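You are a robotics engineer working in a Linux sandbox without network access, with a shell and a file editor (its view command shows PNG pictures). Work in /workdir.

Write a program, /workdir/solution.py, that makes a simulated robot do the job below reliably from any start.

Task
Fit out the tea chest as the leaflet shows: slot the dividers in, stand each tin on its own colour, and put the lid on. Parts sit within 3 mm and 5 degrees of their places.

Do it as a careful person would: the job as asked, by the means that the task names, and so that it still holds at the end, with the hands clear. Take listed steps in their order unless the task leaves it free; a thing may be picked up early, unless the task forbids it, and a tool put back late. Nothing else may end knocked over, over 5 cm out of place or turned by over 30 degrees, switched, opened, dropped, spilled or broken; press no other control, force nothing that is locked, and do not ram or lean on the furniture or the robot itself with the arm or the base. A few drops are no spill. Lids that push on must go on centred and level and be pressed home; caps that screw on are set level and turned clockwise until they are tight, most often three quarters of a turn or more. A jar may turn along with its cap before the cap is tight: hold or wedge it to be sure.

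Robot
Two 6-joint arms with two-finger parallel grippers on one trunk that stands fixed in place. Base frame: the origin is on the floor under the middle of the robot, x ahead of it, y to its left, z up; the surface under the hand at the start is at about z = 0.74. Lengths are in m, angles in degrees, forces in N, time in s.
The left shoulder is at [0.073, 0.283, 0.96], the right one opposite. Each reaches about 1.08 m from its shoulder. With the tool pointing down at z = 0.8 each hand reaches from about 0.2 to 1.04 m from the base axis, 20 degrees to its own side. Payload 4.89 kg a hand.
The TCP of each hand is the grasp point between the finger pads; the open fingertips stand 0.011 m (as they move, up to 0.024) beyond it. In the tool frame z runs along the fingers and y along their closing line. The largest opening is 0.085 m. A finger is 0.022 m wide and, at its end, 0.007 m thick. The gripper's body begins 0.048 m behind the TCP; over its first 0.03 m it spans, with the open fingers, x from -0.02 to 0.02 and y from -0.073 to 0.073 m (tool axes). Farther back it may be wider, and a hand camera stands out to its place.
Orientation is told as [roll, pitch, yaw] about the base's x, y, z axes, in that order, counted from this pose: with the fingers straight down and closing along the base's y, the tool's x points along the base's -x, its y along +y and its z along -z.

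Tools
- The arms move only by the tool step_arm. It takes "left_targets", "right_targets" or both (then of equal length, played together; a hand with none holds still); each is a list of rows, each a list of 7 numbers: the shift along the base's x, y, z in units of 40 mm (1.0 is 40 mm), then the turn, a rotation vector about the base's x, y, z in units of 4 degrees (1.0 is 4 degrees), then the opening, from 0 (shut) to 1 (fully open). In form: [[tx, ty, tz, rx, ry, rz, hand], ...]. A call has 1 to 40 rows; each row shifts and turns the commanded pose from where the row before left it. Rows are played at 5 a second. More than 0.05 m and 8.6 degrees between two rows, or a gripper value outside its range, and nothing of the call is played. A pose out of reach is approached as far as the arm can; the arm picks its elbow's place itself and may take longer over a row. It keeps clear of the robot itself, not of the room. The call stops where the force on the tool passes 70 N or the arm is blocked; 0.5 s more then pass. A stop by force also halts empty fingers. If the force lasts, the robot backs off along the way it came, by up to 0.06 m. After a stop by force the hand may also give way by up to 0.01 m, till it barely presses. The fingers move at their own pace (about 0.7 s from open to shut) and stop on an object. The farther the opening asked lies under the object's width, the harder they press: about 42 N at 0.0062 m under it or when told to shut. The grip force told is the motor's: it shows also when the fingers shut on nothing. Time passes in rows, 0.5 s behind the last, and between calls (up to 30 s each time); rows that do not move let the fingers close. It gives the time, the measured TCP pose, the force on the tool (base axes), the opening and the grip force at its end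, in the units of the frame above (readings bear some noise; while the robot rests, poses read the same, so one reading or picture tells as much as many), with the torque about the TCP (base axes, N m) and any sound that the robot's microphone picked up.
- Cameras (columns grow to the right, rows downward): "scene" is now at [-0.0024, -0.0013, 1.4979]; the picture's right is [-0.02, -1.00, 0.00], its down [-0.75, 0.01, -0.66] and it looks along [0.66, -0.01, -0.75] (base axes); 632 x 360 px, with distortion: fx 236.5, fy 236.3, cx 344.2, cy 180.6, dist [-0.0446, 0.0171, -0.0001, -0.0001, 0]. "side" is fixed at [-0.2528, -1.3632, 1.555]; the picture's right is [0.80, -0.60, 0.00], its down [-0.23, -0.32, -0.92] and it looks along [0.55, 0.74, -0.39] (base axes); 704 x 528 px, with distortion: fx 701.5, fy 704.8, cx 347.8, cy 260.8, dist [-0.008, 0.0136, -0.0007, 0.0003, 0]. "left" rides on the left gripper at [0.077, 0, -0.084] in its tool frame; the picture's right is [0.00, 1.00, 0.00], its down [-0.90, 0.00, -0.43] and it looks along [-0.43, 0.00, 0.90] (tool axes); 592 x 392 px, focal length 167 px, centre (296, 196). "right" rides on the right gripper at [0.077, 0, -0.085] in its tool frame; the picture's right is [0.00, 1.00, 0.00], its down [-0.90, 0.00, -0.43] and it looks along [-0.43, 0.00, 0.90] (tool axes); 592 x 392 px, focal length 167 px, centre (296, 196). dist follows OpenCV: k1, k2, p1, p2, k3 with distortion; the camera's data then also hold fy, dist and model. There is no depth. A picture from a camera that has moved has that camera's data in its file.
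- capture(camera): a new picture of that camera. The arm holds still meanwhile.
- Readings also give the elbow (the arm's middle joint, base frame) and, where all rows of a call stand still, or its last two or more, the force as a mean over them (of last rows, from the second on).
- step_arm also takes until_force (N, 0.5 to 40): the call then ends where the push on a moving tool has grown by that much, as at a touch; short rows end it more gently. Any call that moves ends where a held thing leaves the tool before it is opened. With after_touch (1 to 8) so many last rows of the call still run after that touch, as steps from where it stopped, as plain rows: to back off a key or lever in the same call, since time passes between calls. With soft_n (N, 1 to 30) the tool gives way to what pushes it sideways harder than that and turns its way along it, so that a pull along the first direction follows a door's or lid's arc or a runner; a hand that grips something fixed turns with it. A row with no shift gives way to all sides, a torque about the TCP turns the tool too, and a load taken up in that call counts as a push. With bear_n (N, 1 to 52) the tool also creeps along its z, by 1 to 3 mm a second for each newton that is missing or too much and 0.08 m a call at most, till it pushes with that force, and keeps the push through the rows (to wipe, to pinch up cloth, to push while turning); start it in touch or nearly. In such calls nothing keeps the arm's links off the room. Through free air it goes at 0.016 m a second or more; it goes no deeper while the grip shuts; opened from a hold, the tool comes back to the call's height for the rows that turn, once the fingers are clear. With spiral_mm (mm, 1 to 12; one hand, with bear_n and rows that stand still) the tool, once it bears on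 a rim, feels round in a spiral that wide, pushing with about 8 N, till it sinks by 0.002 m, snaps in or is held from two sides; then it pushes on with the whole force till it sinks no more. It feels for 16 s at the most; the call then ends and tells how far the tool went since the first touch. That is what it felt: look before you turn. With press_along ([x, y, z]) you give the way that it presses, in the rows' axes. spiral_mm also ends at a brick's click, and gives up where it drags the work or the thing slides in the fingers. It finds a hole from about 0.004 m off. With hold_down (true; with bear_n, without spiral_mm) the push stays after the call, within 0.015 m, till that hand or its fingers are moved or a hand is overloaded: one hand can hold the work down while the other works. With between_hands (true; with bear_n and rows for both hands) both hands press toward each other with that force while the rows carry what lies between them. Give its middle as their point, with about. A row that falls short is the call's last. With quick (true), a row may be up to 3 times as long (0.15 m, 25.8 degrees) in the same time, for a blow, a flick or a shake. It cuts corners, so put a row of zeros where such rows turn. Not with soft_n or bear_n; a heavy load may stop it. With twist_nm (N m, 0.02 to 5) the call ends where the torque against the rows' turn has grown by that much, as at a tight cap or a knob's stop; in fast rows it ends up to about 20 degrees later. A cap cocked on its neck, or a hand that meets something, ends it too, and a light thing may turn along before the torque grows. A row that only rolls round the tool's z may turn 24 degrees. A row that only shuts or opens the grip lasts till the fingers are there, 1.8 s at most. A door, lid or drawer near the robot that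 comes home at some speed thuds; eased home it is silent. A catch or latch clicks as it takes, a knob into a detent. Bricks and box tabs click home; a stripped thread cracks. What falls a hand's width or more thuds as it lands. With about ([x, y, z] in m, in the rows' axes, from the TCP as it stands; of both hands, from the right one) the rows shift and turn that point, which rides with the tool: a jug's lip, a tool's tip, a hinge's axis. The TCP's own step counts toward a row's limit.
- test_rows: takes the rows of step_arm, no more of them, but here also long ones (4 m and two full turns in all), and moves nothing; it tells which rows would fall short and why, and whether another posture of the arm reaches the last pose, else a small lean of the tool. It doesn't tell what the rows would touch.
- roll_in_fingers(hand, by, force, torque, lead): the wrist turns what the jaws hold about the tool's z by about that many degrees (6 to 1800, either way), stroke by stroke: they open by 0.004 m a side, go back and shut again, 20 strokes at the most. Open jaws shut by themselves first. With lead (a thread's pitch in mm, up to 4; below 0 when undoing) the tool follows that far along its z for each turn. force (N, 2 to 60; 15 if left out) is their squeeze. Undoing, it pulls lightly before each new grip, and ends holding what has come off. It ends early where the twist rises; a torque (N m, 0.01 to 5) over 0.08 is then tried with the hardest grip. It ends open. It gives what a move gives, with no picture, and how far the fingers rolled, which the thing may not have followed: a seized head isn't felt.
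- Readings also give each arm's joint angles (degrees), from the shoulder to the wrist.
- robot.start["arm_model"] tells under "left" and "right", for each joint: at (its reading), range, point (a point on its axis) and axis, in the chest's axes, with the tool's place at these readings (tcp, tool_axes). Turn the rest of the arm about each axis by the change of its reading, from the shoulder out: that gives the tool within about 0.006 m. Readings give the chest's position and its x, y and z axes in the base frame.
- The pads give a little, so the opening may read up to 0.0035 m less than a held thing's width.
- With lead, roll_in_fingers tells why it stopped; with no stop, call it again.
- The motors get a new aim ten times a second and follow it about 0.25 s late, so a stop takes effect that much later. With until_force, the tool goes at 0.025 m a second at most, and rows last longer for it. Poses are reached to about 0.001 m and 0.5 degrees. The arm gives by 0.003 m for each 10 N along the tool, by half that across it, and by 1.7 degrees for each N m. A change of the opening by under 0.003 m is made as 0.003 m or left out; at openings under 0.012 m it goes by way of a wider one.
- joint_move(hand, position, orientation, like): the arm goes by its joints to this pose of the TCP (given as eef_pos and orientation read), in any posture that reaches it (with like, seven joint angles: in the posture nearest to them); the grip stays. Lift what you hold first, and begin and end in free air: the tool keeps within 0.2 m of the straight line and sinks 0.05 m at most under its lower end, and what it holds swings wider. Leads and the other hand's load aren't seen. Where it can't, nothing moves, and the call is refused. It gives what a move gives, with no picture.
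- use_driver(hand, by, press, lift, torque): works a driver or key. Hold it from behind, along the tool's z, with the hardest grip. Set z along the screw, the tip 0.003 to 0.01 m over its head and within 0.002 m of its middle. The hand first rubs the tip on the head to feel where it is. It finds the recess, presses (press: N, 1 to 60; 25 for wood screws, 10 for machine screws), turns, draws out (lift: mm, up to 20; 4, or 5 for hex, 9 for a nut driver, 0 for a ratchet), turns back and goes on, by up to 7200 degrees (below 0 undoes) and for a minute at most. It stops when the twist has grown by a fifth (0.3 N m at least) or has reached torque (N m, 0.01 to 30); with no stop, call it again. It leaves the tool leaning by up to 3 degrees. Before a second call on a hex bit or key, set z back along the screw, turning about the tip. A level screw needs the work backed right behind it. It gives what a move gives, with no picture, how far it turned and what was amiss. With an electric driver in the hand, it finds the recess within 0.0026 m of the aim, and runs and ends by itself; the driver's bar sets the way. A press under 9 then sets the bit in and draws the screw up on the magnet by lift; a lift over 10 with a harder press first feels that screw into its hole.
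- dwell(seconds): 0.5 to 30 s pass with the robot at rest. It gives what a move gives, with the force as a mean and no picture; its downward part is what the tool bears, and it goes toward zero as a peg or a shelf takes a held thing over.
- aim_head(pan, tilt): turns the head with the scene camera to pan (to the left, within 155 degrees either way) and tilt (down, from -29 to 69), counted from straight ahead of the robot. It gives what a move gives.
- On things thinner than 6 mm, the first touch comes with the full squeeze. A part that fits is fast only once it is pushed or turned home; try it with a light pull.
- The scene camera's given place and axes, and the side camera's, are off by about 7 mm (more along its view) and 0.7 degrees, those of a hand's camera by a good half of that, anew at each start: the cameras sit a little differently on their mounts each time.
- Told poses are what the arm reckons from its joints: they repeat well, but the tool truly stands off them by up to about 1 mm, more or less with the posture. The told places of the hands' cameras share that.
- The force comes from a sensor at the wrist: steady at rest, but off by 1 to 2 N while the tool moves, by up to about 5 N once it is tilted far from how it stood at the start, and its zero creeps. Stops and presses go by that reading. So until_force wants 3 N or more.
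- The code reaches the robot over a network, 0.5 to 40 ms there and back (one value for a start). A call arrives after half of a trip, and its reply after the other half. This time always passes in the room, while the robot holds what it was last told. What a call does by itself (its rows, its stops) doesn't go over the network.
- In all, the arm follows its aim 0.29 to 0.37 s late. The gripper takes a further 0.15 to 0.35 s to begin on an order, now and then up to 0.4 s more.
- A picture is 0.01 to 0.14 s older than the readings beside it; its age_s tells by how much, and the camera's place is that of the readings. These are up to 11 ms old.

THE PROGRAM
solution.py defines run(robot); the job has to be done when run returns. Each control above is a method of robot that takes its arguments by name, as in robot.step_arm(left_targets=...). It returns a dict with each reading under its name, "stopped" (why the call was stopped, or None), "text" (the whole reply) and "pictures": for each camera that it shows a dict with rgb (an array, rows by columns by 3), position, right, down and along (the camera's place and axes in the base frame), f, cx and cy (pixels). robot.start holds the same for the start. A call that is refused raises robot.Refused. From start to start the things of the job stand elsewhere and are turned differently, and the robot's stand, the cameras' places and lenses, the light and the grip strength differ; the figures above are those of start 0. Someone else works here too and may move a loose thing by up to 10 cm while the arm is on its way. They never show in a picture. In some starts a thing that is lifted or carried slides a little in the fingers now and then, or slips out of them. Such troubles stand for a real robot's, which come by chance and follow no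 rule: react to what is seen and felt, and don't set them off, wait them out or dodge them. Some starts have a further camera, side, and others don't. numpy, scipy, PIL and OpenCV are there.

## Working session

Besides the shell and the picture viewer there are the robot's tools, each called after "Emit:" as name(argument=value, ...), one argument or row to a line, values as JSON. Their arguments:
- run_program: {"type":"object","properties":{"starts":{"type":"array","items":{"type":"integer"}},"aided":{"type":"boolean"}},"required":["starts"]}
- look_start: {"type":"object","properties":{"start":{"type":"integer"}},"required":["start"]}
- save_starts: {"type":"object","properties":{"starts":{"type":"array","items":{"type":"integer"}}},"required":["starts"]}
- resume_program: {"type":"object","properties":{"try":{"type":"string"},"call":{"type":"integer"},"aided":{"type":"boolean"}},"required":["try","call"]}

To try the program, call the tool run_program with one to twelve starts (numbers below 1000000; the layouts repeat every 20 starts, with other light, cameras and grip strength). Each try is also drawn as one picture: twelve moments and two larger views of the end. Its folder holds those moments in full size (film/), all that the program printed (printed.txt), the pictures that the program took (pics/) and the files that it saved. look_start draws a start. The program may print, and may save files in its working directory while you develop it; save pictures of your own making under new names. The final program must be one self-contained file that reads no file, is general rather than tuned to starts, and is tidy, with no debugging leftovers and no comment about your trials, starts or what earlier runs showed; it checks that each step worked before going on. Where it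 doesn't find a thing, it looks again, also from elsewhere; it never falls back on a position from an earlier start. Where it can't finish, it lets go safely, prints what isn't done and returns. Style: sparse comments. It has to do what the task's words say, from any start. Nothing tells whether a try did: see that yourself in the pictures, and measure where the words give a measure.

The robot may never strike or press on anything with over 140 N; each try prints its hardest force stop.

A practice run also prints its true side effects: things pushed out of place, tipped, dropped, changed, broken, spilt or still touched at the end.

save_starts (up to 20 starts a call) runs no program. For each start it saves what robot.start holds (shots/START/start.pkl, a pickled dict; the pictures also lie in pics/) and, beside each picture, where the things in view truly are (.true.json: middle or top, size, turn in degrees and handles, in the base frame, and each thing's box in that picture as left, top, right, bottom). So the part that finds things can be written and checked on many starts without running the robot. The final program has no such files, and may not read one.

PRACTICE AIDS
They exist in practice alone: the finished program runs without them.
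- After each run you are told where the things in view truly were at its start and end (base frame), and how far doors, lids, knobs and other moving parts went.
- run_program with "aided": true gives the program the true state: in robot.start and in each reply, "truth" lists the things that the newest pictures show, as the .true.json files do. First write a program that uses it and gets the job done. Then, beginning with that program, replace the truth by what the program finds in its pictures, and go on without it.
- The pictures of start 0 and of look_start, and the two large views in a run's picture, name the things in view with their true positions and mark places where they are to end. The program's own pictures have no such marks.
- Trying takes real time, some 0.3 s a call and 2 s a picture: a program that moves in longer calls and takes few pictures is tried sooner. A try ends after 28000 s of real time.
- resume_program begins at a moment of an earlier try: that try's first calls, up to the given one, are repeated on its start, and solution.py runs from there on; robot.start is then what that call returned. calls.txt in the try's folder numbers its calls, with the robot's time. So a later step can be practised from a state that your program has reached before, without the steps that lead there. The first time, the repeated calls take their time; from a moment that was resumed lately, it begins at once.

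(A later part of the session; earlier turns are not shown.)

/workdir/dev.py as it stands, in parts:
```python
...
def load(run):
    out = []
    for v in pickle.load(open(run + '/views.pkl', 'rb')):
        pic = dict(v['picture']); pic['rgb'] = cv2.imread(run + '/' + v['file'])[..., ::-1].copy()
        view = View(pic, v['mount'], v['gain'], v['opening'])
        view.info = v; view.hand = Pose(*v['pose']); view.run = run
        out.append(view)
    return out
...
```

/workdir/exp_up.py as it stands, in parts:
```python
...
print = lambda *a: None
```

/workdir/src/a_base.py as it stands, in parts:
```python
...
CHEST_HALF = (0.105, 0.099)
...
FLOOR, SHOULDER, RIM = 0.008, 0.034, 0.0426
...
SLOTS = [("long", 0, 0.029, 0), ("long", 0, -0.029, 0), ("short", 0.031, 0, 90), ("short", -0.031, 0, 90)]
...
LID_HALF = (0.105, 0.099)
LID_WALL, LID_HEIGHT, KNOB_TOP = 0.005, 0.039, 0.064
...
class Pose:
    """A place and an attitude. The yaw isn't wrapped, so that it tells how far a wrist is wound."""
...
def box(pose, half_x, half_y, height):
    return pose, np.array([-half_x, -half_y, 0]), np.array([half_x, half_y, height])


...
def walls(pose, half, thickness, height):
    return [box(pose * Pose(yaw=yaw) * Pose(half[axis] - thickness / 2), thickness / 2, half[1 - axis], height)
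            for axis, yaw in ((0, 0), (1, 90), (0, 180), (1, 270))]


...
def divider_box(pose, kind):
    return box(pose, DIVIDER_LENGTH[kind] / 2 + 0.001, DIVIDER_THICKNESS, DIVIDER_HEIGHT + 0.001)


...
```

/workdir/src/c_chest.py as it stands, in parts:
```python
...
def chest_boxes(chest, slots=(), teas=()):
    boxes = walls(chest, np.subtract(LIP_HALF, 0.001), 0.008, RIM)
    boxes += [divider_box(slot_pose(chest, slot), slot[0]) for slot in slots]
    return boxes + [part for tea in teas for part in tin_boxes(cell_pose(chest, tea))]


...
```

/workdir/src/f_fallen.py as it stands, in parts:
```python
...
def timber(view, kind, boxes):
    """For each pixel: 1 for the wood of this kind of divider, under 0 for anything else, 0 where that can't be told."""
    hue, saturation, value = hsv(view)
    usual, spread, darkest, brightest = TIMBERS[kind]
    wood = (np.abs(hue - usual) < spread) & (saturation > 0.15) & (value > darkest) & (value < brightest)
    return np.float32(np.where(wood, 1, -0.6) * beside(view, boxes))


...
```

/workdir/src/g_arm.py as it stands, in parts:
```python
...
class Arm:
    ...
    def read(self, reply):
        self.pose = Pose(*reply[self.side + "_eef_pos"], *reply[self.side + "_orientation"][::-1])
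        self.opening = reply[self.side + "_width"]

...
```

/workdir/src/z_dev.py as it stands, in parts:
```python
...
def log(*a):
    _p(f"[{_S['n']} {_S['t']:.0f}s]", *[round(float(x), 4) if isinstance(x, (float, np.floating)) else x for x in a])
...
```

Emit:
run_program(
  starts=[0,1,2,3,4,5,6,7,8,9,10,11],
  aided=true,
)

```text
start 0: the program ran to its end; ended at 166 s after 83 calls; force stops 0; side effects: none; picture: runs/032_start0/film.png
truly, at the start (base frame, m): tea chest middle [0.613, -0.015, 0.761], turned -172.0 degrees; long divider middle [0.672, -0.173, 0.76], turned 0.0 degrees; short divider middle [0.673, -0.229, 0.76], turned 0.0 degrees; long divider middle [0.673, -0.201, 0.76], turned 0.0 degrees; short divider middle [0.673, -0.257, 0.76], turned 0.0 degrees; rooibos tin middle [0.675, 0.246, 0.772], turned -106.0 degrees; ginger tin middle [0.587, 0.337, 0.772], turned -108.0 degrees; camomile tin middle [0.751, 0.278, 0.772], turned -57.0 degrees; mint tin middle [0.606, 0.182, 0.772], turned -74.0 degrees; sencha tin middle [0.761, 0.201, 0.772], turned -108.0 degrees; assam tin middle [0.664, 0.346, 0.772], turned -57.0 degrees; berry tin middle [0.508, 0.182, 0.768], turned -42.0 degrees; rose tin middle [0.742, 0.356, 0.772], turned -74.0 degrees; oolong tin middle [0.575, 0.258, 0.772], turned -16.0 degrees; glazed lid middle [0.674, -0.378, 0.776], turned -90.0 degrees; cream tray middle [0.674, 0.269, 0.747], turned -83.0 degrees
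truly, at the end (base frame, m): tea chest middle [0.612, -0.015, 0.761], turned -172.0 degrees; long divider middle [0.625, -0.103, 0.799], turned 8.0 degrees; short divider middle [0.673, -0.229, 0.76], turned 0.0 degrees; long divider middle [0.617, -0.043, 0.764], turned 8.0 degrees; short divider middle [0.673, -0.257, 0.76], turned 0.0 degrees; rooibos tin middle [0.675, 0.246, 0.772], turned -106.0 degrees; ginger tin middle [0.587, 0.337, 0.772], turned -108.0 degrees; camomile tin middle [0.751, 0.278, 0.772], turned -57.0 degrees; mint tin middle [0.606, 0.182, 0.772], turned -74.0 degrees; sencha tin middle [0.761, 0.201, 0.772], turned -108.0 degrees; assam tin middle [0.664, 0.346, 0.772], turned -57.0 degrees; berry tin middle [0.508, 0.182, 0.768], turned -42.0 degrees; rose tin middle [0.742, 0.356, 0.772], turned -74.0 degrees; oolong tin middle [0.575, 0.258, 0.772], turned -16.0 degrees; glazed lid middle [0.674, -0.378, 0.776], turned -90.0 degrees; black tray middle [0.673, -0.318, 0.747], turned -90.0 degrees

start 1: the program ran to its end; ended at 99 s after 47 calls; force stops 0; side effects: none; picture: runs/032_start1/film.png
truly, at the start (base frame, m): tea chest middle [0.65, 0.083, 0.761], turned -90.0 degrees; long divider middle [0.693, -0.101, 0.76], turned -11.0 degrees; short divider middle [0.683, -0.156, 0.76], turned -11.0 degrees; long divider middle [0.688, -0.128, 0.76], turned -11.0 degrees; short divider middle [0.678, -0.183, 0.76], turned -11.0 degrees; rooibos tin middle [0.627, 0.276, 0.772], turned -104.0 degrees; ginger tin middle [0.565, 0.439, 0.772], turned -121.0 degrees; camomile tin middle [0.712, 0.346, 0.772], turned -70.0 degrees; mint tin middle [0.549, 0.284, 0.772], turned -87.0 degrees;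 sencha tin middle [0.705, 0.269, 0.772], turned -121.0 degrees; assam tin middle [0.642, 0.432, 0.772], turned -70.0 degrees; berry tin middle [0.557, 0.362, 0.772], turned -104.0 degrees; rose tin middle [0.72, 0.424, 0.772], turned -87.0 degrees; oolong tin middle [0.635, 0.354, 0.772], turned -121.0 degrees; glazed lid middle [0.655, -0.302, 0.776], turned -101.0 degrees; cream tray middle [0.635, 0.354, 0.747], turned -96.0 degrees
truly, at the end (base frame, m): tea chest middle [0.65, 0.083, 0.761], turned -90.0 degrees; long divider middle [0.74, 0.083, 0.799], turned 90.0 degrees; short divider middle [0.683, -0.156, 0.76], turned -11.0 degrees; long divider middle [0.688, -0.128, 0.76], turned -11.0 degrees; short divider middle [0.678, -0.183, 0.76], turned -11.0 degrees; rooibos tin middle [0.627, 0.276, 0.772], turned -104.0 degrees; ginger tin middle [0.565, 0.439, 0.772], turned -121.0 degrees; camomile tin middle [0.712, 0.346, 0.772], turned -70.0 degrees; mint tin middle [0.549, 0.284, 0.772], turned -87.0 degrees; sencha tin middle [0.705, 0.269, 0.772], turned -121.0 degrees; assam tin middle [0.642, 0.432, 0.772], turned -70.0 degrees; berry tin middle [0.557, 0.362, 0.772], turned -104.0 degrees; rose tin middle [0.72, 0.424, 0.772], turned -87.0 degrees; oolong tin middle [0.635, 0.354, 0.772], turned -121.0 degrees; glazed lid middle [0.655, -0.302, 0.776], turned -101.0 degrees; leaflet middle [0.93, 0.085, 0.873], turned -90.0 degrees

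start 2: the program ran to its end; ended at 125 s after 64 calls; force stops 0; side effects: none; picture: runs/032_start2/film.png
truly, at the start (base frame, m): tea chest middle [0.643, 0.003, 0.761], turned 172.0 degrees; long divider middle [0.679, -0.172, 0.76], turned -4.0 degrees; short divider middle [0.675, -0.228, 0.76], turned -4.0 degrees; long divider middle [0.677, -0.2, 0.76], turned -4.0 degrees; short divider middle [0.673, -0.256, 0.76], turned -4.0 degrees; rooibos tin middle [0.696, 0.206, 0.772], turned -106.0 degrees; ginger tin middle [0.641, 0.372, 0.772], turned -123.0 degrees; camomile tin middle [0.784, 0.272, 0.772], turned -72.0 degrees; mint tin middle [0.619, 0.217, 0.772], turned -89.0 degrees; sencha tin middle [0.794, 0.186, 0.772], turned -88.0 degrees; assam tin middle [0.718, 0.36, 0.772], turned -72.0 degrees; berry tin middle [0.55, 0.264, 0.768], turned 169.0 degrees; rose tin middle [0.796, 0.349, 0.772], turned -89.0 degrees; oolong tin middle [0.682, 0.281, 0.772], turned 157.0 degrees; glazed lid middle [0.665, -0.377, 0.776], turned -94.0 degrees; black tray middle [0.669, -0.317, 0.747], turned -94.0 degrees
truly, at the end (base frame, m): tea chest middle [0.643, 0.003, 0.761], turned 172.0 degrees; long divider middle [0.631, -0.086, 0.799], turned -8.0 degrees; short divider middle [0.675, -0.228, 0.76], turned -4.0 degrees; long divider middle [0.677, -0.2, 0.76], turned -4.0 degrees; short divider middle [0.673, -0.256, 0.76], turned -4.0 degrees; rooibos tin middle [0.696, 0.206, 0.772], turned -106.0 degrees; ginger tin middle [0.641, 0.372, 0.772], turned -123.0 degrees; camomile tin middle [0.784, 0.272, 0.772], turned -72.0 degrees; mint tin middle [0.619, 0.217, 0.772], turned -89.0 degrees; sencha tin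 middle [0.794, 0.186, 0.772], turned -88.0 degrees; assam tin middle [0.718, 0.36, 0.772], turned -72.0 degrees; berry tin middle [0.55, 0.264, 0.768], turned 169.0 degrees; rose tin middle [0.796, 0.349, 0.772], turned -89.0 degrees; oolong tin middle [0.682, 0.281, 0.772], turned 157.0 degrees; glazed lid middle [0.665, -0.377, 0.776], turned -94.0 degrees; black tray middle [0.669, -0.317, 0.747], turned -94.0 degrees

start 3: the program ran to its end; ended at 181 s after 88 calls; force stops 0; side effects: none; picture: runs/032_start3/film.png
truly, at the start (base frame, m): tea chest middle [0.633, -0.01, 0.761], turned -91.0 degrees; long divider middle [0.624, -0.173, 0.76], turned -5.0 degrees; short divider middle [0.619, -0.229, 0.76], turned -5.0 degrees; long divider middle [0.621, -0.201, 0.76], turned -5.0 degrees; short divider middle [0.616, -0.257, 0.76], turned -5.0 degrees; rooibos tin middle [0.659, 0.177, 0.772], turned -96.0 degrees; ginger tin middle [0.576, 0.331, 0.772], turned -113.0 degrees; camomile tin middle [0.735, 0.257, 0.772], turned -62.0 degrees; mint tin middle [0.565, 0.24, 0.772], turned 108.0 degrees; sencha tin middle [0.727, 0.164, 0.772], turned 17.0 degrees; assam tin middle [0.654, 0.333, 0.772], turned -62.0 degrees; berry tin middle [0.509, 0.143, 0.768], turned 55.0 degrees; rose tin middle [0.732, 0.335, 0.772], turned -79.0 degrees; oolong tin middle [0.657, 0.255, 0.772], turned -113.0 degrees; glazed lid middle [0.606, -0.377, 0.776], turned -95.0 degrees; black tray middle [0.611, -0.318, 0.747], turned -95.0 degrees
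truly, at the end (base frame, m): tea chest middle [0.633, -0.01, 0.761], turned -91.0 degrees; long divider middle [0.662, -0.01, 0.764], turned 89.0 degrees; short divider middle [0.619, -0.229, 0.76], turned -5.0 degrees; long divider middle [0.543, -0.008, 0.799], turned 90.0 degrees; short divider middle [0.616, -0.257, 0.76], turned -5.0 degrees; rooibos tin middle [0.659, 0.177, 0.772], turned -96.0 degrees; ginger tin middle [0.576, 0.331, 0.772], turned -113.0 degrees; camomile tin middle [0.735, 0.257, 0.772], turned -62.0 degrees; mint tin middle [0.565, 0.24, 0.772], turned 108.0 degrees; sencha tin middle [0.727, 0.164, 0.772], turned 17.0 degrees; assam tin middle [0.654, 0.333, 0.772], turned -62.0 degrees; berry tin middle [0.509, 0.143, 0.768], turned 55.0 degrees; rose tin middle [0.732, 0.335, 0.772], turned -79.0 degrees; oolong tin middle [0.657, 0.255, 0.772], turned -113.0 degrees; glazed lid middle [0.606, -0.377, 0.776], turned -95.0 degrees; cream tray middle [0.657, 0.255, 0.747], turned -88.0 degrees

start 4: the program ran to its end; ended at 184 s after 89 calls; force stops 0; side effects: none; picture: runs/032_start4/film.png
truly, at the start (base frame, m): tea chest middle [0.541, -0.001, 0.761], turned 87.0 degrees; long divider middle [0.538, -0.176, 0.76], turned 8.0 degrees; short divider middle [0.546, -0.231, 0.76], turned 8.0 degrees; long divider middle [0.542, -0.204, 0.76], turned 8.0 degrees; short divider middle [0.549, -0.259, 0.76], turned 8.0 degrees; rooibos tin middle [0.662, 0.176, 0.772], turned -116.0 degrees; ginger tin middle [0.597, 0.347, 0.772], turned -118.0 degrees; camomile tin middle [0.766, 0.267, 0.772], turned -94.0 degrees; mint tin middle [0.59, 0.192, 0.772], turned -84.0 degrees; sencha tin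 middle [0.746, 0.184, 0.772], turned -118.0 degrees; assam tin middle [0.675, 0.344, 0.772], turned -67.0 degrees; berry tin middle [0.508, 0.253, 0.768], turned 1.0 degrees; rose tin middle [0.753, 0.34, 0.772], turned -84.0 degrees; oolong tin middle [0.671, 0.266, 0.772], turned -118.0 degrees; glazed lid middle [0.566, -0.379, 0.776], turned -82.0 degrees; cream tray middle [0.671, 0.266, 0.747], turned -93.0 degrees
truly, at the end (base frame, m): tea chest middle [0.541, -0.001, 0.761], turned 87.0 degrees; long divider middle [0.512, 0.001, 0.764], turned 87.0 degrees; short divider middle [0.546, -0.231, 0.76], turned 8.0 degrees; long divider middle [0.57, -0.002, 0.781], turned 87.0 degrees; short divider middle [0.549, -0.259, 0.76], turned 8.0 degrees; rooibos tin middle [0.662, 0.176, 0.772], turned -116.0 degrees; ginger tin middle [0.597, 0.347, 0.772], turned -118.0 degrees; camomile tin middle [0.766, 0.267, 0.772], turned -94.0 degrees; mint tin middle [0.59, 0.192, 0.772], turned -84.0 degrees; sencha tin middle [0.746, 0.184, 0.772], turned -118.0 degrees; assam tin middle [0.675, 0.344, 0.772], turned -67.0 degrees; berry tin middle [0.508, 0.253, 0.768], turned 1.0 degrees; rose tin middle [0.753, 0.34, 0.772], turned -84.0 degrees; oolong tin middle [0.671, 0.266, 0.772], turned -118.0 degrees; glazed lid middle [0.566, -0.379, 0.776], turned -82.0 degrees; black tray middle [0.558, -0.319, 0.747], turned -82.0 degrees

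start 5: the program ran to its end; ended at 122 s after 63 calls; force stops 0; side effects: none; picture: runs/032_start5/film.png
truly, at the start (base frame, m): tea chest middle [0.621, 0.028, 0.761], turned -77.0 degrees; long divider middle [0.69, -0.177, 0.76], turned -6.0 degrees; short divider middle [0.685, -0.233, 0.76], turned -6.0 degrees; long divider middle [0.688, -0.205, 0.76], turned -6.0 degrees; short divider middle [0.682, -0.261, 0.76], turned -6.0 degrees; rooibos tin middle [0.509, 0.238, 0.768], turned -103.0 degrees; ginger tin middle [0.579, 0.387, 0.772], turned -115.0 degrees; camomile tin middle [0.735, 0.309, 0.772], turned -64.0 degrees; mint tin middle [0.623, 0.23, 0.772], turned -119.0 degrees; sencha tin middle [0.734, 0.231, 0.772], turned -115.0 degrees; assam tin middle [0.657, 0.387, 0.772], turned -64.0 degrees; berry tin middle [0.579, 0.309, 0.772], turned -98.0 degrees; rose tin middle [0.735, 0.387, 0.772], turned -81.0 degrees; oolong tin middle [0.657, 0.309, 0.772], turned -115.0 degrees; glazed lid middle [0.67, -0.381, 0.776], turned -96.0 degrees; black tray middle [0.676, -0.321, 0.747], turned -96.0 degrees
truly, at the end (base frame, m): tea chest middle [0.621, 0.028, 0.761], turned -77.0 degrees; long divider middle [0.708, 0.048, 0.799], turned -77.0 degrees; short divider middle [0.685, -0.233, 0.76], turned -6.0 degrees; long divider middle [0.688, -0.205, 0.76], turned -6.0 degrees; short divider middle [0.682, -0.261, 0.76], turned -6.0 degrees; rooibos tin middle [0.509, 0.238, 0.768], turned -103.0 degrees; ginger tin middle [0.579, 0.387, 0.772], turned -115.0 degrees; camomile tin middle [0.735, 0.309, 0.772], turned -64.0 degrees; mint tin middle [0.623, 0.23, 0.772], turned -119.0 degrees; sencha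 tin middle [0.734, 0.231, 0.772], turned -115.0 degrees; assam tin middle [0.657, 0.387, 0.772], turned -64.0 degrees; berry tin middle [0.579, 0.309, 0.772], turned -98.0 degrees; rose tin middle [0.735, 0.387, 0.772], turned -81.0 degrees; oolong tin middle [0.657, 0.309, 0.772], turned -115.0 degrees; glazed lid middle [0.67, -0.381, 0.776], turned -96.0 degrees; leaflet middle [0.933, 0.008, 0.873], turned -92.0 degrees

start 6: the program ran to its end; ended at 170 s after 86 calls; force stops 0; side effects: none; picture: runs/032_start6/film.png
truly, at the start (base frame, m): tea chest middle [0.636, -0.001, 0.761], turned -84.0 degrees; long divider middle [0.661, -0.172, 0.76], turned 2.0 degrees; short divider middle [0.662, -0.228, 0.76], turned 2.0 degrees; long divider middle [0.662, -0.2, 0.76], turned 2.0 degrees; short divider middle [0.663, -0.256, 0.76], turned 2.0 degrees; rooibos tin middle [0.618, 0.224, 0.772], turned -91.0 degrees; ginger tin middle [0.52, 0.368, 0.772], turned -108.0 degrees; camomile tin middle [0.685, 0.311, 0.772], turned -57.0 degrees; mint tin middle [0.54, 0.214, 0.772], turned -74.0 degrees; sencha tin middle [0.688, 0.211, 0.772], turned -42.0 degrees; assam tin middle [0.598, 0.378, 0.772], turned -57.0 degrees; berry tin middle [0.53, 0.291, 0.772], turned -91.0 degrees; rose tin middle [0.675, 0.388, 0.772], turned -74.0 degrees; oolong tin middle [0.608, 0.301, 0.772], turned -108.0 degrees; glazed lid middle [0.667, -0.377, 0.776], turned -88.0 degrees; cream tray middle [0.608, 0.301, 0.747], turned -83.0 degrees
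truly, at the end (base frame, m): tea chest middle [0.636, -0.001, 0.761], turned -84.0 degrees; long divider middle [0.665, 0.003, 0.764], turned -84.0 degrees; short divider middle [0.662, -0.228, 0.76], turned 2.0 degrees; long divider middle [0.781, 0.012, 0.742], turned -80.0 degrees; short divider middle [0.663, -0.256, 0.76], turned 2.0 degrees; rooibos tin middle [0.618, 0.224, 0.772], turned -91.0 degrees; ginger tin middle [0.52, 0.368, 0.772], turned -108.0 degrees; camomile tin middle [0.685, 0.311, 0.772], turned -57.0 degrees; mint tin middle [0.54, 0.214, 0.772], turned -74.0 degrees; sencha tin middle [0.688, 0.211, 0.772], turned -42.0 degrees; assam tin middle [0.598, 0.378, 0.772], turned -57.0 degrees; berry tin middle [0.53, 0.291, 0.772], turned -91.0 degrees; rose tin middle [0.675, 0.388, 0.772], turned -74.0 degrees; oolong tin middle [0.608, 0.301, 0.772], turned -108.0 degrees; glazed lid middle [0.667, -0.377, 0.776], turned -88.0 degrees; leaflet middle [0.912, 0.019, 0.873], turned -90.0 degrees

start 7: the program ran to its end; ended at 149 s after 65 calls; force stops 0; side effects: none; picture: runs/032_start7/film.png
truly, at the start (base frame, m): tea chest middle [0.685, 0.091, 0.761], turned -89.0 degrees; long divider middle [0.715, -0.072, 0.76], turned -2.0 degrees; short divider middle [0.714, -0.128, 0.76], turned -2.0 degrees; long divider middle [0.714, -0.1, 0.76], turned -2.0 degrees; short divider middle [0.713, -0.156, 0.76], turned -2.0 degrees; rooibos tin middle [0.732, 0.281, 0.772], turned -94.0 degrees; ginger tin middle [0.643, 0.43, 0.772], turned -111.0 degrees; camomile tin middle [0.804, 0.364, 0.772], turned -60.0 degrees; mint tin middle [0.655, 0.275, 0.772], turned -77.0 degrees; sencha tin middle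 [0.81, 0.287, 0.772], turned -111.0 degrees; assam tin middle [0.721, 0.436, 0.772], turned -60.0 degrees; berry tin middle [0.649, 0.353, 0.772], turned -94.0 degrees; rose tin middle [0.799, 0.442, 0.772], turned -77.0 degrees; oolong tin middle [0.727, 0.358, 0.772], turned -111.0 degrees; glazed lid middle [0.709, -0.277, 0.776], turned -92.0 degrees; cream tray middle [0.727, 0.358, 0.747], turned -86.0 degrees
truly, at the end (base frame, m): tea chest middle [0.685, 0.091, 0.761], turned -89.0 degrees; long divider middle [0.714, 0.091, 0.764], turned -89.0 degrees; short divider middle [0.714, -0.128, 0.76], turned -2.0 degrees; long divider middle [0.774, 0.093, 0.799], turned -88.0 degrees; short divider middle [0.713, -0.156, 0.76], turned -2.0 degrees; rooibos tin middle [0.732, 0.281, 0.772], turned -94.0 degrees; ginger tin middle [0.643, 0.43, 0.772], turned -111.0 degrees; camomile tin middle [0.804, 0.364, 0.772], turned -60.0 degrees; mint tin middle [0.655, 0.275, 0.772], turned -77.0 degrees; sencha tin middle [0.81, 0.287, 0.772], turned -111.0 degrees; assam tin middle [0.721, 0.436, 0.772], turned -60.0 degrees; berry tin middle [0.649, 0.353, 0.772], turned -94.0 degrees; rose tin middle [0.799, 0.442, 0.772], turned -77.0 degrees; oolong tin middle [0.727, 0.358, 0.772], turned -111.0 degrees; glazed lid middle [0.709, -0.277, 0.776], turned -92.0 degrees; leaflet middle [0.987, 0.066, 0.873], turned -89.0 degrees

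start 8: the program ran to its end; ended at 181 s after 92 calls; force stops 0; side effects: none; picture: runs/032_start8/film.png
truly, at the start (base frame, m): tea chest middle [0.645, 0.034, 0.761], turned -96.0 degrees; long divider middle [0.574, -0.125, 0.76], turned 0.0 degrees; short divider middle [0.574, -0.181, 0.76], turned 0.0 degrees; long divider middle [0.574, -0.153, 0.76], turned 0.0 degrees; short divider middle [0.574, -0.209, 0.76], turned 0.0 degrees; rooibos tin middle [0.679, 0.226, 0.772], turned -72.0 degrees; ginger tin middle [0.575, 0.386, 0.772], turned -104.0 degrees; camomile tin middle [0.743, 0.339, 0.772], turned -53.0 degrees; mint tin middle [0.604, 0.233, 0.772], turned -70.0 degrees; sencha tin middle [0.757, 0.262, 0.772], turned -104.0 degrees; assam tin middle [0.651, 0.401, 0.772], turned -53.0 degrees; berry tin middle [0.568, 0.31, 0.772], turned 30.0 degrees; rose tin middle [0.728, 0.416, 0.772], turned -70.0 degrees; oolong tin middle [0.666, 0.324, 0.772], turned -104.0 degrees; glazed lid middle [0.575, -0.33, 0.776], turned -90.0 degrees; black tray middle [0.575, -0.27, 0.747], turned -90.0 degrees
truly, at the end (base frame, m): tea chest middle [0.645, 0.033, 0.761], turned -96.0 degrees; long divider middle [0.674, 0.03, 0.764], turned 84.0 degrees; short divider middle [0.574, -0.181, 0.76], turned 0.0 degrees; long divider middle [0.613, 0.028, 0.768], turned 83.0 degrees; short divider middle [0.574, -0.209, 0.76], turned 0.0 degrees; rooibos tin middle [0.679, 0.226, 0.772], turned -72.0 degrees; ginger tin middle [0.575, 0.386, 0.772], turned -104.0 degrees; camomile tin middle [0.743, 0.339, 0.772], turned -53.0 degrees; mint tin middle [0.604, 0.233, 0.772], turned -70.0 degrees; sencha tin middle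 [0.757, 0.262, 0.772], turned -104.0 degrees; assam tin middle [0.651, 0.401, 0.772], turned -53.0 degrees; berry tin middle [0.568, 0.31, 0.772], turned 30.0 degrees; rose tin middle [0.728, 0.416, 0.772], turned -70.0 degrees; oolong tin middle [0.666, 0.324, 0.772], turned -104.0 degrees; glazed lid middle [0.575, -0.33, 0.776], turned -90.0 degrees; black tray middle [0.575, -0.27, 0.747], turned -90.0 degrees

start 9: the program ran to its end; ended at 273 s after 141 calls; force stops 0; side effects: none; picture: runs/032_start9/film.png
truly, at the start (base frame, m): tea chest middle [0.655, 0.007, 0.761], turned -96.0 degrees; long divider middle [0.634, -0.168, 0.76], turned 0.0 degrees; short divider middle [0.633, -0.224, 0.76], turned 0.0 degrees; long divider middle [0.634, -0.196, 0.76], turned 0.0 degrees; short divider middle [0.633, -0.252, 0.76], turned 0.0 degrees; rooibos tin middle [0.688, 0.206, 0.772], turned -94.0 degrees; ginger tin middle [0.599, 0.356, 0.772], turned -111.0 degrees; camomile tin middle [0.778, 0.287, 0.772], turned -121.0 degrees; mint tin middle [0.59, 0.187, 0.772], turned -44.0 degrees; sencha tin middle [0.766, 0.212, 0.772], turned -111.0 degrees; assam tin middle [0.677, 0.362, 0.772], turned -60.0 degrees; berry tin middle [0.604, 0.278, 0.772], turned -94.0 degrees; rose tin middle [0.754, 0.367, 0.772], turned -77.0 degrees; oolong tin middle [0.682, 0.284, 0.772], turned -111.0 degrees; glazed lid middle [0.632, -0.373, 0.776], turned -90.0 degrees; cream tray middle [0.682, 0.284, 0.747], turned -86.0 degrees
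truly, at the end (base frame, m): tea chest middle [0.655, 0.007, 0.761], turned -96.0 degrees; long divider middle [0.683, 0.004, 0.764], turned 84.0 degrees; short divider middle [0.651, -0.024, 0.764], turned -6.0 degrees; long divider middle [0.626, 0.01, 0.764], turned 84.0 degrees; short divider middle [0.645, -0.088, 0.799], turned -6.0 degrees; rooibos tin middle [0.688, 0.206, 0.772], turned -94.0 degrees; ginger tin middle [0.599, 0.356, 0.772], turned -111.0 degrees; camomile tin middle [0.778, 0.287, 0.772], turned -121.0 degrees; mint tin middle [0.59, 0.187, 0.772], turned -44.0 degrees; sencha tin middle [0.766, 0.212, 0.772], turned -111.0 degrees; assam tin middle [0.677, 0.362, 0.772], turned -60.0 degrees; berry tin middle [0.604, 0.278, 0.772], turned -94.0 degrees; rose tin middle [0.754, 0.367, 0.772], turned -77.0 degrees; oolong tin middle [0.682, 0.284, 0.772], turned -111.0 degrees; glazed lid middle [0.632, -0.377, 0.776], turned -90.0 degrees; black tray middle [0.633, -0.313, 0.747], turned -90.0 degrees

start 10: the program ran to its end; ended at 97 s after 46 calls; force stops 0; side effects: none; picture: runs/032_start10/film.png
truly, at the start (base frame, m): tea chest middle [0.653, 0.104, 0.761], turned -93.0 degrees; long divider middle [0.712, -0.076, 0.76], turned 2.0 degrees; short divider middle [0.713, -0.132, 0.76], turned 2.0 degrees; long divider middle [0.713, -0.104, 0.76], turned 2.0 degrees; short divider middle [0.714, -0.16, 0.76], turned 2.0 degrees; rooibos tin middle [0.673, 0.284, 0.772], turned 157.0 degrees; ginger tin middle [0.572, 0.45, 0.772], turned -109.0 degrees; camomile tin middle [0.735, 0.388, 0.772], turned -58.0 degrees; mint tin middle [0.587, 0.295, 0.772], turned -75.0 degrees; sencha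 tin middle [0.743, 0.31, 0.772], turned -109.0 degrees; assam tin middle [0.65, 0.458, 0.772], turned -58.0 degrees; berry tin middle [0.58, 0.373, 0.772], turned -92.0 degrees; rose tin middle [0.728, 0.465, 0.772], turned -75.0 degrees; oolong tin middle [0.658, 0.38, 0.772], turned -109.0 degrees; glazed lid middle [0.717, -0.281, 0.776], turned -88.0 degrees; cream tray middle [0.658, 0.38, 0.747], turned -84.0 degrees
truly, at the end (base frame, m): tea chest middle [0.653, 0.104, 0.761], turned -93.0 degrees; long divider middle [0.741, 0.1, 0.799], turned 87.0 degrees; short divider middle [0.713, -0.132, 0.76], turned 2.0 degrees; long divider middle [0.713, -0.104, 0.76], turned 2.0 degrees; short divider middle [0.714, -0.16, 0.76], turned 2.0 degrees; rooibos tin middle [0.673, 0.284, 0.772], turned 157.0 degrees; ginger tin middle [0.572, 0.45, 0.772], turned -109.0 degrees; camomile tin middle [0.735, 0.388, 0.772], turned -58.0 degrees; mint tin middle [0.587, 0.295, 0.772], turned -75.0 degrees; sencha tin middle [0.743, 0.31, 0.772], turned -109.0 degrees; assam tin middle [0.65, 0.458, 0.772], turned -58.0 degrees; berry tin middle [0.58, 0.373, 0.772], turned -92.0 degrees; rose tin middle [0.728, 0.465, 0.772], turned -75.0 degrees; oolong tin middle [0.658, 0.38, 0.772], turned -109.0 degrees; glazed lid middle [0.717, -0.281, 0.776], turned -88.0 degrees; leaflet middle [0.978, 0.141, 0.873], turned -89.0 degrees

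start 11: the program ran to its end; ended at 182 s after 89 calls; force stops 0; side effects: none; picture: runs/032_start11/film.png
truly, at the start (base frame, m): tea chest middle [0.517, 0.108, 0.761], turned -102.0 degrees; long divider middle [0.639, -0.092, 0.76], turned -7.0 degrees; short divider middle [0.632, -0.148, 0.76], turned -7.0 degrees; long divider middle [0.636, -0.12, 0.76], turned -7.0 degrees; short divider middle [0.629, -0.175, 0.76], turned -7.0 degrees; rooibos tin middle [0.603, 0.302, 0.772], turned -100.0 degrees; ginger tin middle [0.528, 0.469, 0.772], turned -116.0 degrees; camomile tin middle [0.698, 0.388, 0.772], turned 18.0 degrees; mint tin middle [0.504, 0.305, 0.772], turned -31.0 degrees; sencha tin middle [0.67, 0.294, 0.772], turned -168.0 degrees; assam tin middle [0.606, 0.467, 0.772], turned -65.0 degrees; berry tin middle [0.526, 0.391, 0.772], turned -99.0 degrees; rose tin middle [0.684, 0.465, 0.772], turned -82.0 degrees; oolong tin middle [0.604, 0.389, 0.772], turned -116.0 degrees; glazed lid middle [0.614, -0.295, 0.776], turned -97.0 degrees; cream tray middle [0.604, 0.389, 0.747], turned -91.0 degrees
truly, at the end (base frame, m): tea chest middle [0.517, 0.107, 0.761], turned -102.0 degrees; long divider middle [0.546, 0.101, 0.764], turned 78.0 degrees; short divider middle [0.632, -0.148, 0.76], turned -7.0 degrees; long divider middle [0.485, 0.104, 0.769], turned 81.0 degrees; short divider middle [0.629, -0.175, 0.76], turned -7.0 degrees; rooibos tin middle [0.603, 0.302, 0.772], turned -100.0 degrees; ginger tin middle [0.528, 0.469, 0.772], turned -116.0 degrees; camomile tin middle [0.698, 0.388, 0.772], turned 18.0 degrees; mint tin middle [0.504, 0.305, 0.772], turned -31.0 degrees; sencha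 tin middle [0.67, 0.294, 0.772], turned -168.0 degrees; assam tin middle [0.606, 0.467, 0.772], turned -65.0 degrees; berry tin middle [0.526, 0.391, 0.772], turned -99.0 degrees; rose tin middle [0.684, 0.465, 0.772], turned -82.0 degrees; oolong tin middle [0.604, 0.389, 0.772], turned -116.0 degrees; glazed lid middle [0.614, -0.295, 0.776], turned -97.0 degrees; cream tray middle [0.604, 0.389, 0.747], turned -91.0 degrees
```

```bash
cd /workdir; cat > t42.py <<'E'
from dev import *
import time
def cases(pat='runs/032_*'):
    for run in sorted(glob.glob(pat), key=lambda r:int(r.split('start')[1])):
        vs=[v for v in load(run) if v.info['tag'][0]=='at']
        if not vs: continue
        _,kind,k,hand,chest,lid=vs[0].info['tag']; hand,chest,lid=Pose(*hand),Pose(*chest),Pose(*lid)
        ts={tuple(t['centre']):t for v in vs for t in v.info['truth'] or [] if 'divider' in t['name']}.values()
        t=[t for t in ts if kind in t['name'] and not(round(t['centre'][2],3) in(.76,.764) and t['tilt']<1)][0]
        st=[divider_box(Pose(*s['centre'][:2],.744,s['yaw']),s['name'].split()[0]) for s in ts if abs(s['centre'][2]-.76)<.001 and s['tilt']<10]
        yield dict(run=run,views=vs,kind=kind,k=k,hand=hand,chest=chest,lid=lid,t=t,standing=st,
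            boxes=walls(chest,CHEST_HALF,.014,RIM)+chest_boxes(chest,SLOTS[:k])+[box(lid,*LID_HALF,LID_HEIGHT)]+st)
if __name__=='__main__':
    rows=[]
    for c in cases():
        print(c['run'],c['kind'],c['k'],c['hand'],c['t']['centre'],c['t']['yaw'],c['t']['tilt'])
        if c['run'][14:] in('0','1','4','9'):
            r=[np.clip(v.rgb[:300,96:496,::-1]*1.4,0,255).astype(np.uint8) for v in c['views'][:2]]
            r+=[np.dstack([np.uint8((timber(v,c['kind'],[])[:300,96:496]+.6)*150)]*3) for v in c['views'][:2]]
            rows.append(np.hstack(r))
    cv2.imwrite('v/up0.png',np.vstack(rows))
E
python3 t42.py
```

```text
runs/032_start0 long 1 <625.3 -102.8 834.5 | 8.2 0.0 0.1> [0.625, -0.103, 0.799] 8.0 0
runs/032_start1 long 0 <739.7 84.1 819.2 | 89.9 -0.1 -0.2> [0.74, 0.083, 0.799] 90.0 0
runs/032_start2 long 0 <630.9 -86.0 818.8 | -7.9 -0.1 0.0> [0.631, -0.086, 0.799] -8.0 0
runs/032_start3 long 1 <544.3 -7.6 827.1 | 89.2 0.0 -0.1> [0.543, -0.008, 0.799] 90.0 0
runs/032_start4 long 1 <569.5 -1.4 815.5 | 86.9 -1.0 0.0> [0.57, -0.002, 0.781] 87.0 11
runs/032_start5 long 0 <708.3 48.5 815.0 | -76.7 0.0 0.0> [0.708, 0.048, 0.799] -77.0 0
runs/032_start6 long 1 <725.5 6.7 835.7 | -84.7 -0.2 -0.2> [0.781, 0.012, 0.742] -80.0 90
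runs/032_start8 long 1 <614.0 18.3 829.9 | 83.5 0.2 0.2> [0.613, 0.028, 0.768] 83.0 90
runs/032_start9 short 3 <645.5 -88.2 818.2 | -5.9 -0.1 0.3> [0.645, -0.088, 0.799] -6.0 0
runs/032_start10 long 0 <741.2 98.5 820.1 | 86.8 0.0 0.0> [0.741, 0.1, 0.799] 87.0 0
runs/032_start11 long 1 <484.7 94.9 830.8 | 78.4 0.0 0.1> [0.485, 0.104, 0.769] 81.0 90Traceback (most recent call last):
  File "/workdir/t42.py", line 21, in <module>
    cv2.imwrite('v/up0.png',np.vstack(rows))
                            ~~~~~~~~~^^^^^^
    return _nx.concatenate(arrs, 0, dtype=dtype, casting=casting)
           ~~~~~~~~~~~~~~~^^^^^^^^^^^^^^^^^^^^^^^^^^^^^^^^^^^^^^^
ValueError: all the input array dimensions except for the concatenation axis must match exactly, but along dimension 1, the array at index 0 has size 1600 and the array at index 1 has size 800
```

```bash
cd /workdir; for s in 1 7 10 5; do tail -n 14 runs/032_start$s/log.txt | grep -v '^    \|File' | cut -c1-300; done; sed -i "s/('0','1','4','9')/('0','2','4','9','3')/" t42.py; python3 t42.py >/dev/null
```

```text
   38 r 3r [0.7396, 0.0839, 0.8363] [-0.1, 0.1, 89.9] w 0.0041 20.3 F [0.1, 0.0, -0.1] [-0.01, 0.01, 0.0] ERR 0.1 0.4 -0.2 -0.1 0.1 -0.1
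[39 88s] chest <650.4 83.1 740.4 | -90.0 0.0 0.0> 0.9793
   40 r 13r [0.7397, 0.0841, 0.8192] [-0.2, -0.1, 89.9] w 0.0152 1.8 F [0.2, -0.3, 0.4] [0.03, 0.01, 0.01] stopped in row 10 (right hand): TOUCH
[40 90s] NOTE slip 0 <739.7 84.1 819.2 | 89.9 -0.1 -0.2> <650.4 83.1 740.4 | -90.0 0.0 0.0>
   41 r 3r [0.7397, 0.0841, 0.8192] [-0.2, -0.1, 89.9] w 0.0248 0.1 F [0.4, 0.1, 0.2] [-0.02, 0.05, 0.0] ERR 0.0 0.0 0.0 0.0 0.0 0.0
   42 r 4r [0.7397, 0.084, 0.8807] [-0.2, -0.1, 89.9] w 0.0248 0.0 F [0.0, -0.1, 0.0] [0.01, 0.0, 0.0] ERR 0.0 -0.1 0.3 0.0 0.0 0.0
   43 r 6r [0.6393, 0.1108, 0.8669] [0.3, -0.1, 89.9] w 0.0851 0.1 F [0.7, -0.4, 0.1] [0.05, 0.1, 0.0] ERR -0.4 -0.5 0.5 0.0 -0.1 0.3
   45 r 9r [0.8026, 0.1101, 0.8663] [0.3, -0.2, 89.9] w 0.0851 0.0 F [0.0, -0.1, -0.3] [0.0, 0.01, 0.0] right hand out of reach, approached as far as the arm can: row 6 (row 6: joint 3 at its end (1 is at the shoulder); short by 0.008 m and 0.0 degrees) ERR -37.1 -0.8 -0.1 0.0 -0.2 0.3
   46 r 1r [0.8015, 0.1092, 0.8796] [-0.2, -0.1, 89.9] w 0.0851 0.0 F [0.4, -0.2, 0.0] [0.01, 0.03, 0.01] ERR -1.1 -0.9 -0.8 0.0 0.1 -0.5
   47 r 22r [0.8014, 0.1094, 0.8803] [-0.2, -0.2, 89.9] w 0.0851 0.2 F [0.1, -0.3, -0.3] [0.03, 0.03, 0.01] right hand out of reach, approached as far as the arm can: row 1 (row 1: joint 3 at its end (1 is at the shoulder); short by 0.02 m and 0.0 degrees) ERR 331.4 439.4 -130.1 89.9 -0.2 -0.2
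   57 r 10r [0.7129, -0.1001, 0.779] [0.0, -0.2, -1.0] w 0.0141 0.1 F [-0.1, 0.9, 0.3] [-0.12, -0.03, 0.01] ERR -0.2 -0.2 -0.1 0.3 -0.2 0.0
   58 r 3r [0.7129, -0.0995, 0.7789] [0.0, -0.2, -1.5] w 0.0041 32.0 F [-0.1, 0.6, 0.8] [-0.08, -0.03, -0.01] ERR -0.2 0.4 -0.2 -0.2 -0.2 0.0
[58 135s] NOTE drop planned ('fit_divider', ('long', 0, -0.029, 0)) 21.7151
   59 r 3r [0.7132, -0.0995, 0.7994] [0.0, -0.2, -1.5] w 0.0041 32.2 F [-1.0, 0.4, -1.0] [-0.06, -0.13, -0.02] ERR 0.1 0.4 0.3 -0.2 -0.2 0.0
   60 r 18r [0.7738, 0.0927, 0.8347] [0.0, 0.1, -88.9] w 0.0107 0.1 F [-0.7, 1.0, 0.9] [-0.15, -0.13, 0.0]
[60 141s] NOTE slip 1 <773.8 92.7 834.7 | -88.9 0.1 0.0> <684.7 90.9 739.1 | -88.9 0.0 0.0>
   61 r 3r [0.7737, 0.0927, 0.8347] [0.0, 0.1, -88.9] w 0.0207 0.2 F [-0.8, 1.2, 0.5] [-0.19, -0.15, 0.01] ERR -0.1 0.0 0.0 0.0 0.0 0.0
   62 r 3r [0.7743, 0.0927, 0.8791] [0.0, 0.1, -88.9] w 0.0207 0.1 F [-0.7, 0.4, 1.3] [-0.08, -0.09, -0.02] ERR 0.5 0.0 0.0 0.0 0.0 0.0
   63 r 6r [0.8245, 0.0791, 0.872] [0.1, 0.2, -88.9] w 0.0851 0.1 F [0.8, 1.6, 1.5] [-0.25, 0.1, -0.01] right hand out of reach, approached as far as the arm can: row 3 (row 3: joint 3 at its end (1 is at the shoulder); short by 0.026 m and 0.0 degrees) ERR -49.8 11.5 6.9 0.0 0.2 0.1
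   64 r 1r [0.8242, 0.0785, 0.8788] [0.3, 0.3, -88.9] w 0.0851 0.1 F [-0.4, 0.7, 0.1] [-0.12, -0.06, 0.0] ERR -0.3 -0.6 -0.3 0.0 0.1 0.2
   65 r 22r [0.8228, 0.0783, 0.8889] [0.4, 0.4, -88.9] w 0.0851 0.0 F [-0.1, 0.1, 0.9] [-0.03, 0.0, -0.01] right hand out of reach, approached as far as the arm can: row 1 (row 1: joint 3 at its end (1 is at the shoulder); short by 0.011 m and 0.0 degrees) ERR 352.8 408.3 -120.2 -88.9 0.4 0.4
   37 r 17r [0.7413, 0.0984, 0.8355] [-0.1, 0.0, 86.8] w 0.004 32.1 F [0.1, -0.7, 0.0] [0.11, 0.0, 0.0] ERR -0.6 -0.1 -0.3 -0.2 0.0 -0.1
[38 86s] chest <653.1 104.2 740.4 | -93.0 0.0 0.0> 0.9667
   39 r 13r [0.7412, 0.0985, 0.8201] [0.0, 0.0, 86.8] w 0.004 32.2 F [-0.3, 0.1, 0.3] [0.02, -0.05, 0.02] stopped in row 9 (right hand): TOUCH
[39 88s] NOTE slip 0 <741.2 98.5 820.1 | 86.8 0.0 0.0> <653.1 104.2 740.4 | -93.0 0.0 0.0>
   40 r 3r [0.7412, 0.0985, 0.8201] [0.0, 0.0, 86.8] w 0.0141 0.0 F [-0.3, 0.0, -0.1] [0.01, -0.05, 0.0] ERR 0.0 0.0 0.0 0.0 0.0 0.0
   41 r 4r [0.7415, 0.0983, 0.8798] [-0.1, 0.0, 86.8] w 0.0141 0.0 F [-0.3, 0.0, -1.1] [0.01, -0.04, -0.01] ERR 0.3 -0.2 -0.6 0.0 0.0 -0.1
   42 r 6r [0.6428, 0.1315, 0.8662] [0.0, 0.0, 86.8] w 0.0848 0.1 F [0.1, -0.4, 0.3] [0.05, 0.01, 0.0] ERR -0.1 0.5 -0.2 0.0 0.0 0.0
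   44 r 9r [0.7963, 0.122, 0.8655] [-0.1, -0.2, 86.8] w 0.0848 0.1 F [-0.3, -0.2, -0.2] [0.02, -0.05, 0.0] right hand out of reach, approached as far as the arm can: row 6 (row 6: joint 3 at its end (1 is at the shoulder); short by 0.018 m and 0.0 degrees) ERR -46.3 2.1 -0.9 0.0 -0.2 -0.1
   45 r 1r [0.7951, 0.1209, 0.8808] [-0.3, -0.4, 86.8] w 0.0848 0.0 F [-0.3, 0.1, -0.3] [-0.01, -0.03, 0.0] ERR -1.2 -1.1 0.4 0.0 -0.2 -0.2
   46 r 22r [0.7952, 0.1209, 0.8807] [-0.3, -0.4, 86.8] w 0.0848 0.1 F [0.1, 0.2, -0.2] [-0.02, 0.01, -0.01] right hand out of reach, approached as far as the arm can: row 1 (row 1: joint 3 at its end (1 is at the shoulder); short by 0.02 m and 0.0 degrees) ERR 325.2 450.9 -129.7 86.8 -0.4 -0.3
   41 r 4r [0.708, 0.0484, 0.881] [0.0, 0.0, -76.8] w 0.0208 0.1 F [0.1, 0.3, -0.6] [-0.04, 0.0, -0.03] ERR -0.3 -0.1 0.4 -0.1 0.0 0.0
   42 r 6r [0.8116, 0.0444, 0.8669] [-0.1, -0.1, -76.7] w 0.0852 0.1 F [0.3, 0.0, 0.2] [-0.02, 0.04, -0.01] ERR -0.2 -0.8 0.3 0.0 -0.1 -0.1
   43 r 3r [0.8116, 0.0455, 0.8668] [-0.1, -0.1, -76.7] w 0.0852 0.1 F [0.2, -0.1, 0.1] [0.01, 0.02, -0.01] ERR -0.2 0.3 0.2 0.0 -0.1 -0.1
   45 r 9r [0.6169, -0.0013, 0.8667] [0.0, -0.1, -76.7] w 0.0852 0.0 F [0.4, 0.1, 0.4] [-0.01, 0.06, 0.0] ERR -0.3 -0.5 0.1 0.0 -0.1 0.0
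   47 r 6r [0.7095, 0.0413, 0.8767] [-0.1, -0.1, -76.7] w 0.0852 0.1 F [0.1, 0.1, 0.1] [-0.02, 0.02, -0.02] ERR -0.4 -0.4 0.1 0.0 -0.1 -0.1
   49 r 4r [0.7081, 0.0619, 0.8965] [-0.1, -0.1, -89.8] w 0.0852 0.2 F [0.4, -0.2, 0.0] [0.02, 0.04, -0.02] ERR -0.2 0.4 -0.1 0.2 -0.1 -0.1
   51 r 14r [0.7256, -0.0421, 0.8973] [0.0, 0.1, 0.0] w 0.0852 0.1 F [0.0, 0.5, -0.1] [-0.08, 0.01, -0.01] ERR 0.3 -0.6 0.7 0.0 0.1 0.0
   53 r 6r [0.7149, 0.0686, 0.8965] [0.0, 0.1, 0.0] w 0.0852 0.1 F [0.1, -0.2, 0.3] [0.03, 0.01, -0.01] ERR -0.4 0.1 -0.1 0.0 0.1 0.0
   55 r 14r [0.7082, 0.0643, 0.8966] [0.1, 0.0, 90.0] w 0.0852 0.0 F [0.5, 0.6, 0.1] [-0.08, 0.07, -0.02] ERR -0.1 -1.2 0.0 0.0 0.0 0.1
   56 r 3r [0.7082, 0.0652, 0.8965] [0.1, 0.0, 90.0] w 0.0852 0.1 F [0.3, 0.0, -0.1] [-0.01, 0.05, -0.01] ERR -0.1 -0.3 -0.1 0.0 0.0 0.1
   58 r 20r [0.6669, 0.0798, 0.8964] [-0.1, -0.2, -39.9] w 0.0852 0.0 F [0.9, 0.0, 0.2] [0.01, 0.13, -0.01] ERR -0.4 0.8 -0.2 0.1 -0.2 -0.1
   59 r 3r [0.6669, 0.0798, 0.8963] [-0.1, -0.2, -39.9] w 0.0852 0.2 F [0.9, -0.1, 0.3] [0.02, 0.13, -0.01] ERR -0.4 0.8 -0.3 0.1 -0.2 -0.1
   60 r 3r [0.6669, 0.0798, 0.8964] [-0.1, -0.2, -39.9] w 0.0852 0.1 F [0.7, -0.2, 0.1] [0.02, 0.1, -0.01] ERR -0.4 0.8 -0.2 0.1 -0.2 -0.1
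   62 r 13r [0.6666, 0.0178, 0.8964] [-0.1, -0.1, 40.2] w 0.0852 0.1 F [0.1, 0.4, -0.2] [-0.05, 0.02, -0.01] ERR -0.7 -0.2 -0.2 0.2 -0.1 -0.1
```

```bash
cd /workdir; cat > t43.py <<'E'
import glob,re,numpy as np
seen=set()
for f in sorted(glob.glob('runs/*/log.txt')):
    P=[tuple(map(float,m)) for m in re.findall(r'\] chest <([-\d.]+) ([-\d.]+) [-\d.]+ \| ([-\d.]+) [^>]*> (?:0\.[89]|1\.0)',open(f).read())]
    if len(P)>2:
        P=np.array(P); d=np.linalg.norm(P[:,:2]-P[0,:2],axis=1)
        if d.max()>8: print(f[5:-8],P[0],P[d.argmax()]-P[0])
E
python3 t43.py; grep -l "out of reach" runs/*/log.txt | tr '\n' ' '; cat runs/030_start100/printed.txt | head
```

```text
009_start5 [621.7  28.  -76.6] [  3.7 -17.4  -0.2]
018_start40 [ 612.6  -15.1 -172. ] [  9.5 -13.9  -4.3]
026_start5 [622.7  25.4 -76.9] [-6.  10.1 -4.2]
runs/020_start1/log.txt runs/020_start4/log.txt runs/021_start5/log.txt runs/021_start7/log.txt runs/028_start13/log.txt runs/031_start15/log.txt runs/032_start1/log.txt runs/032_start10/log.txt runs/032_start7/log.txt 
```

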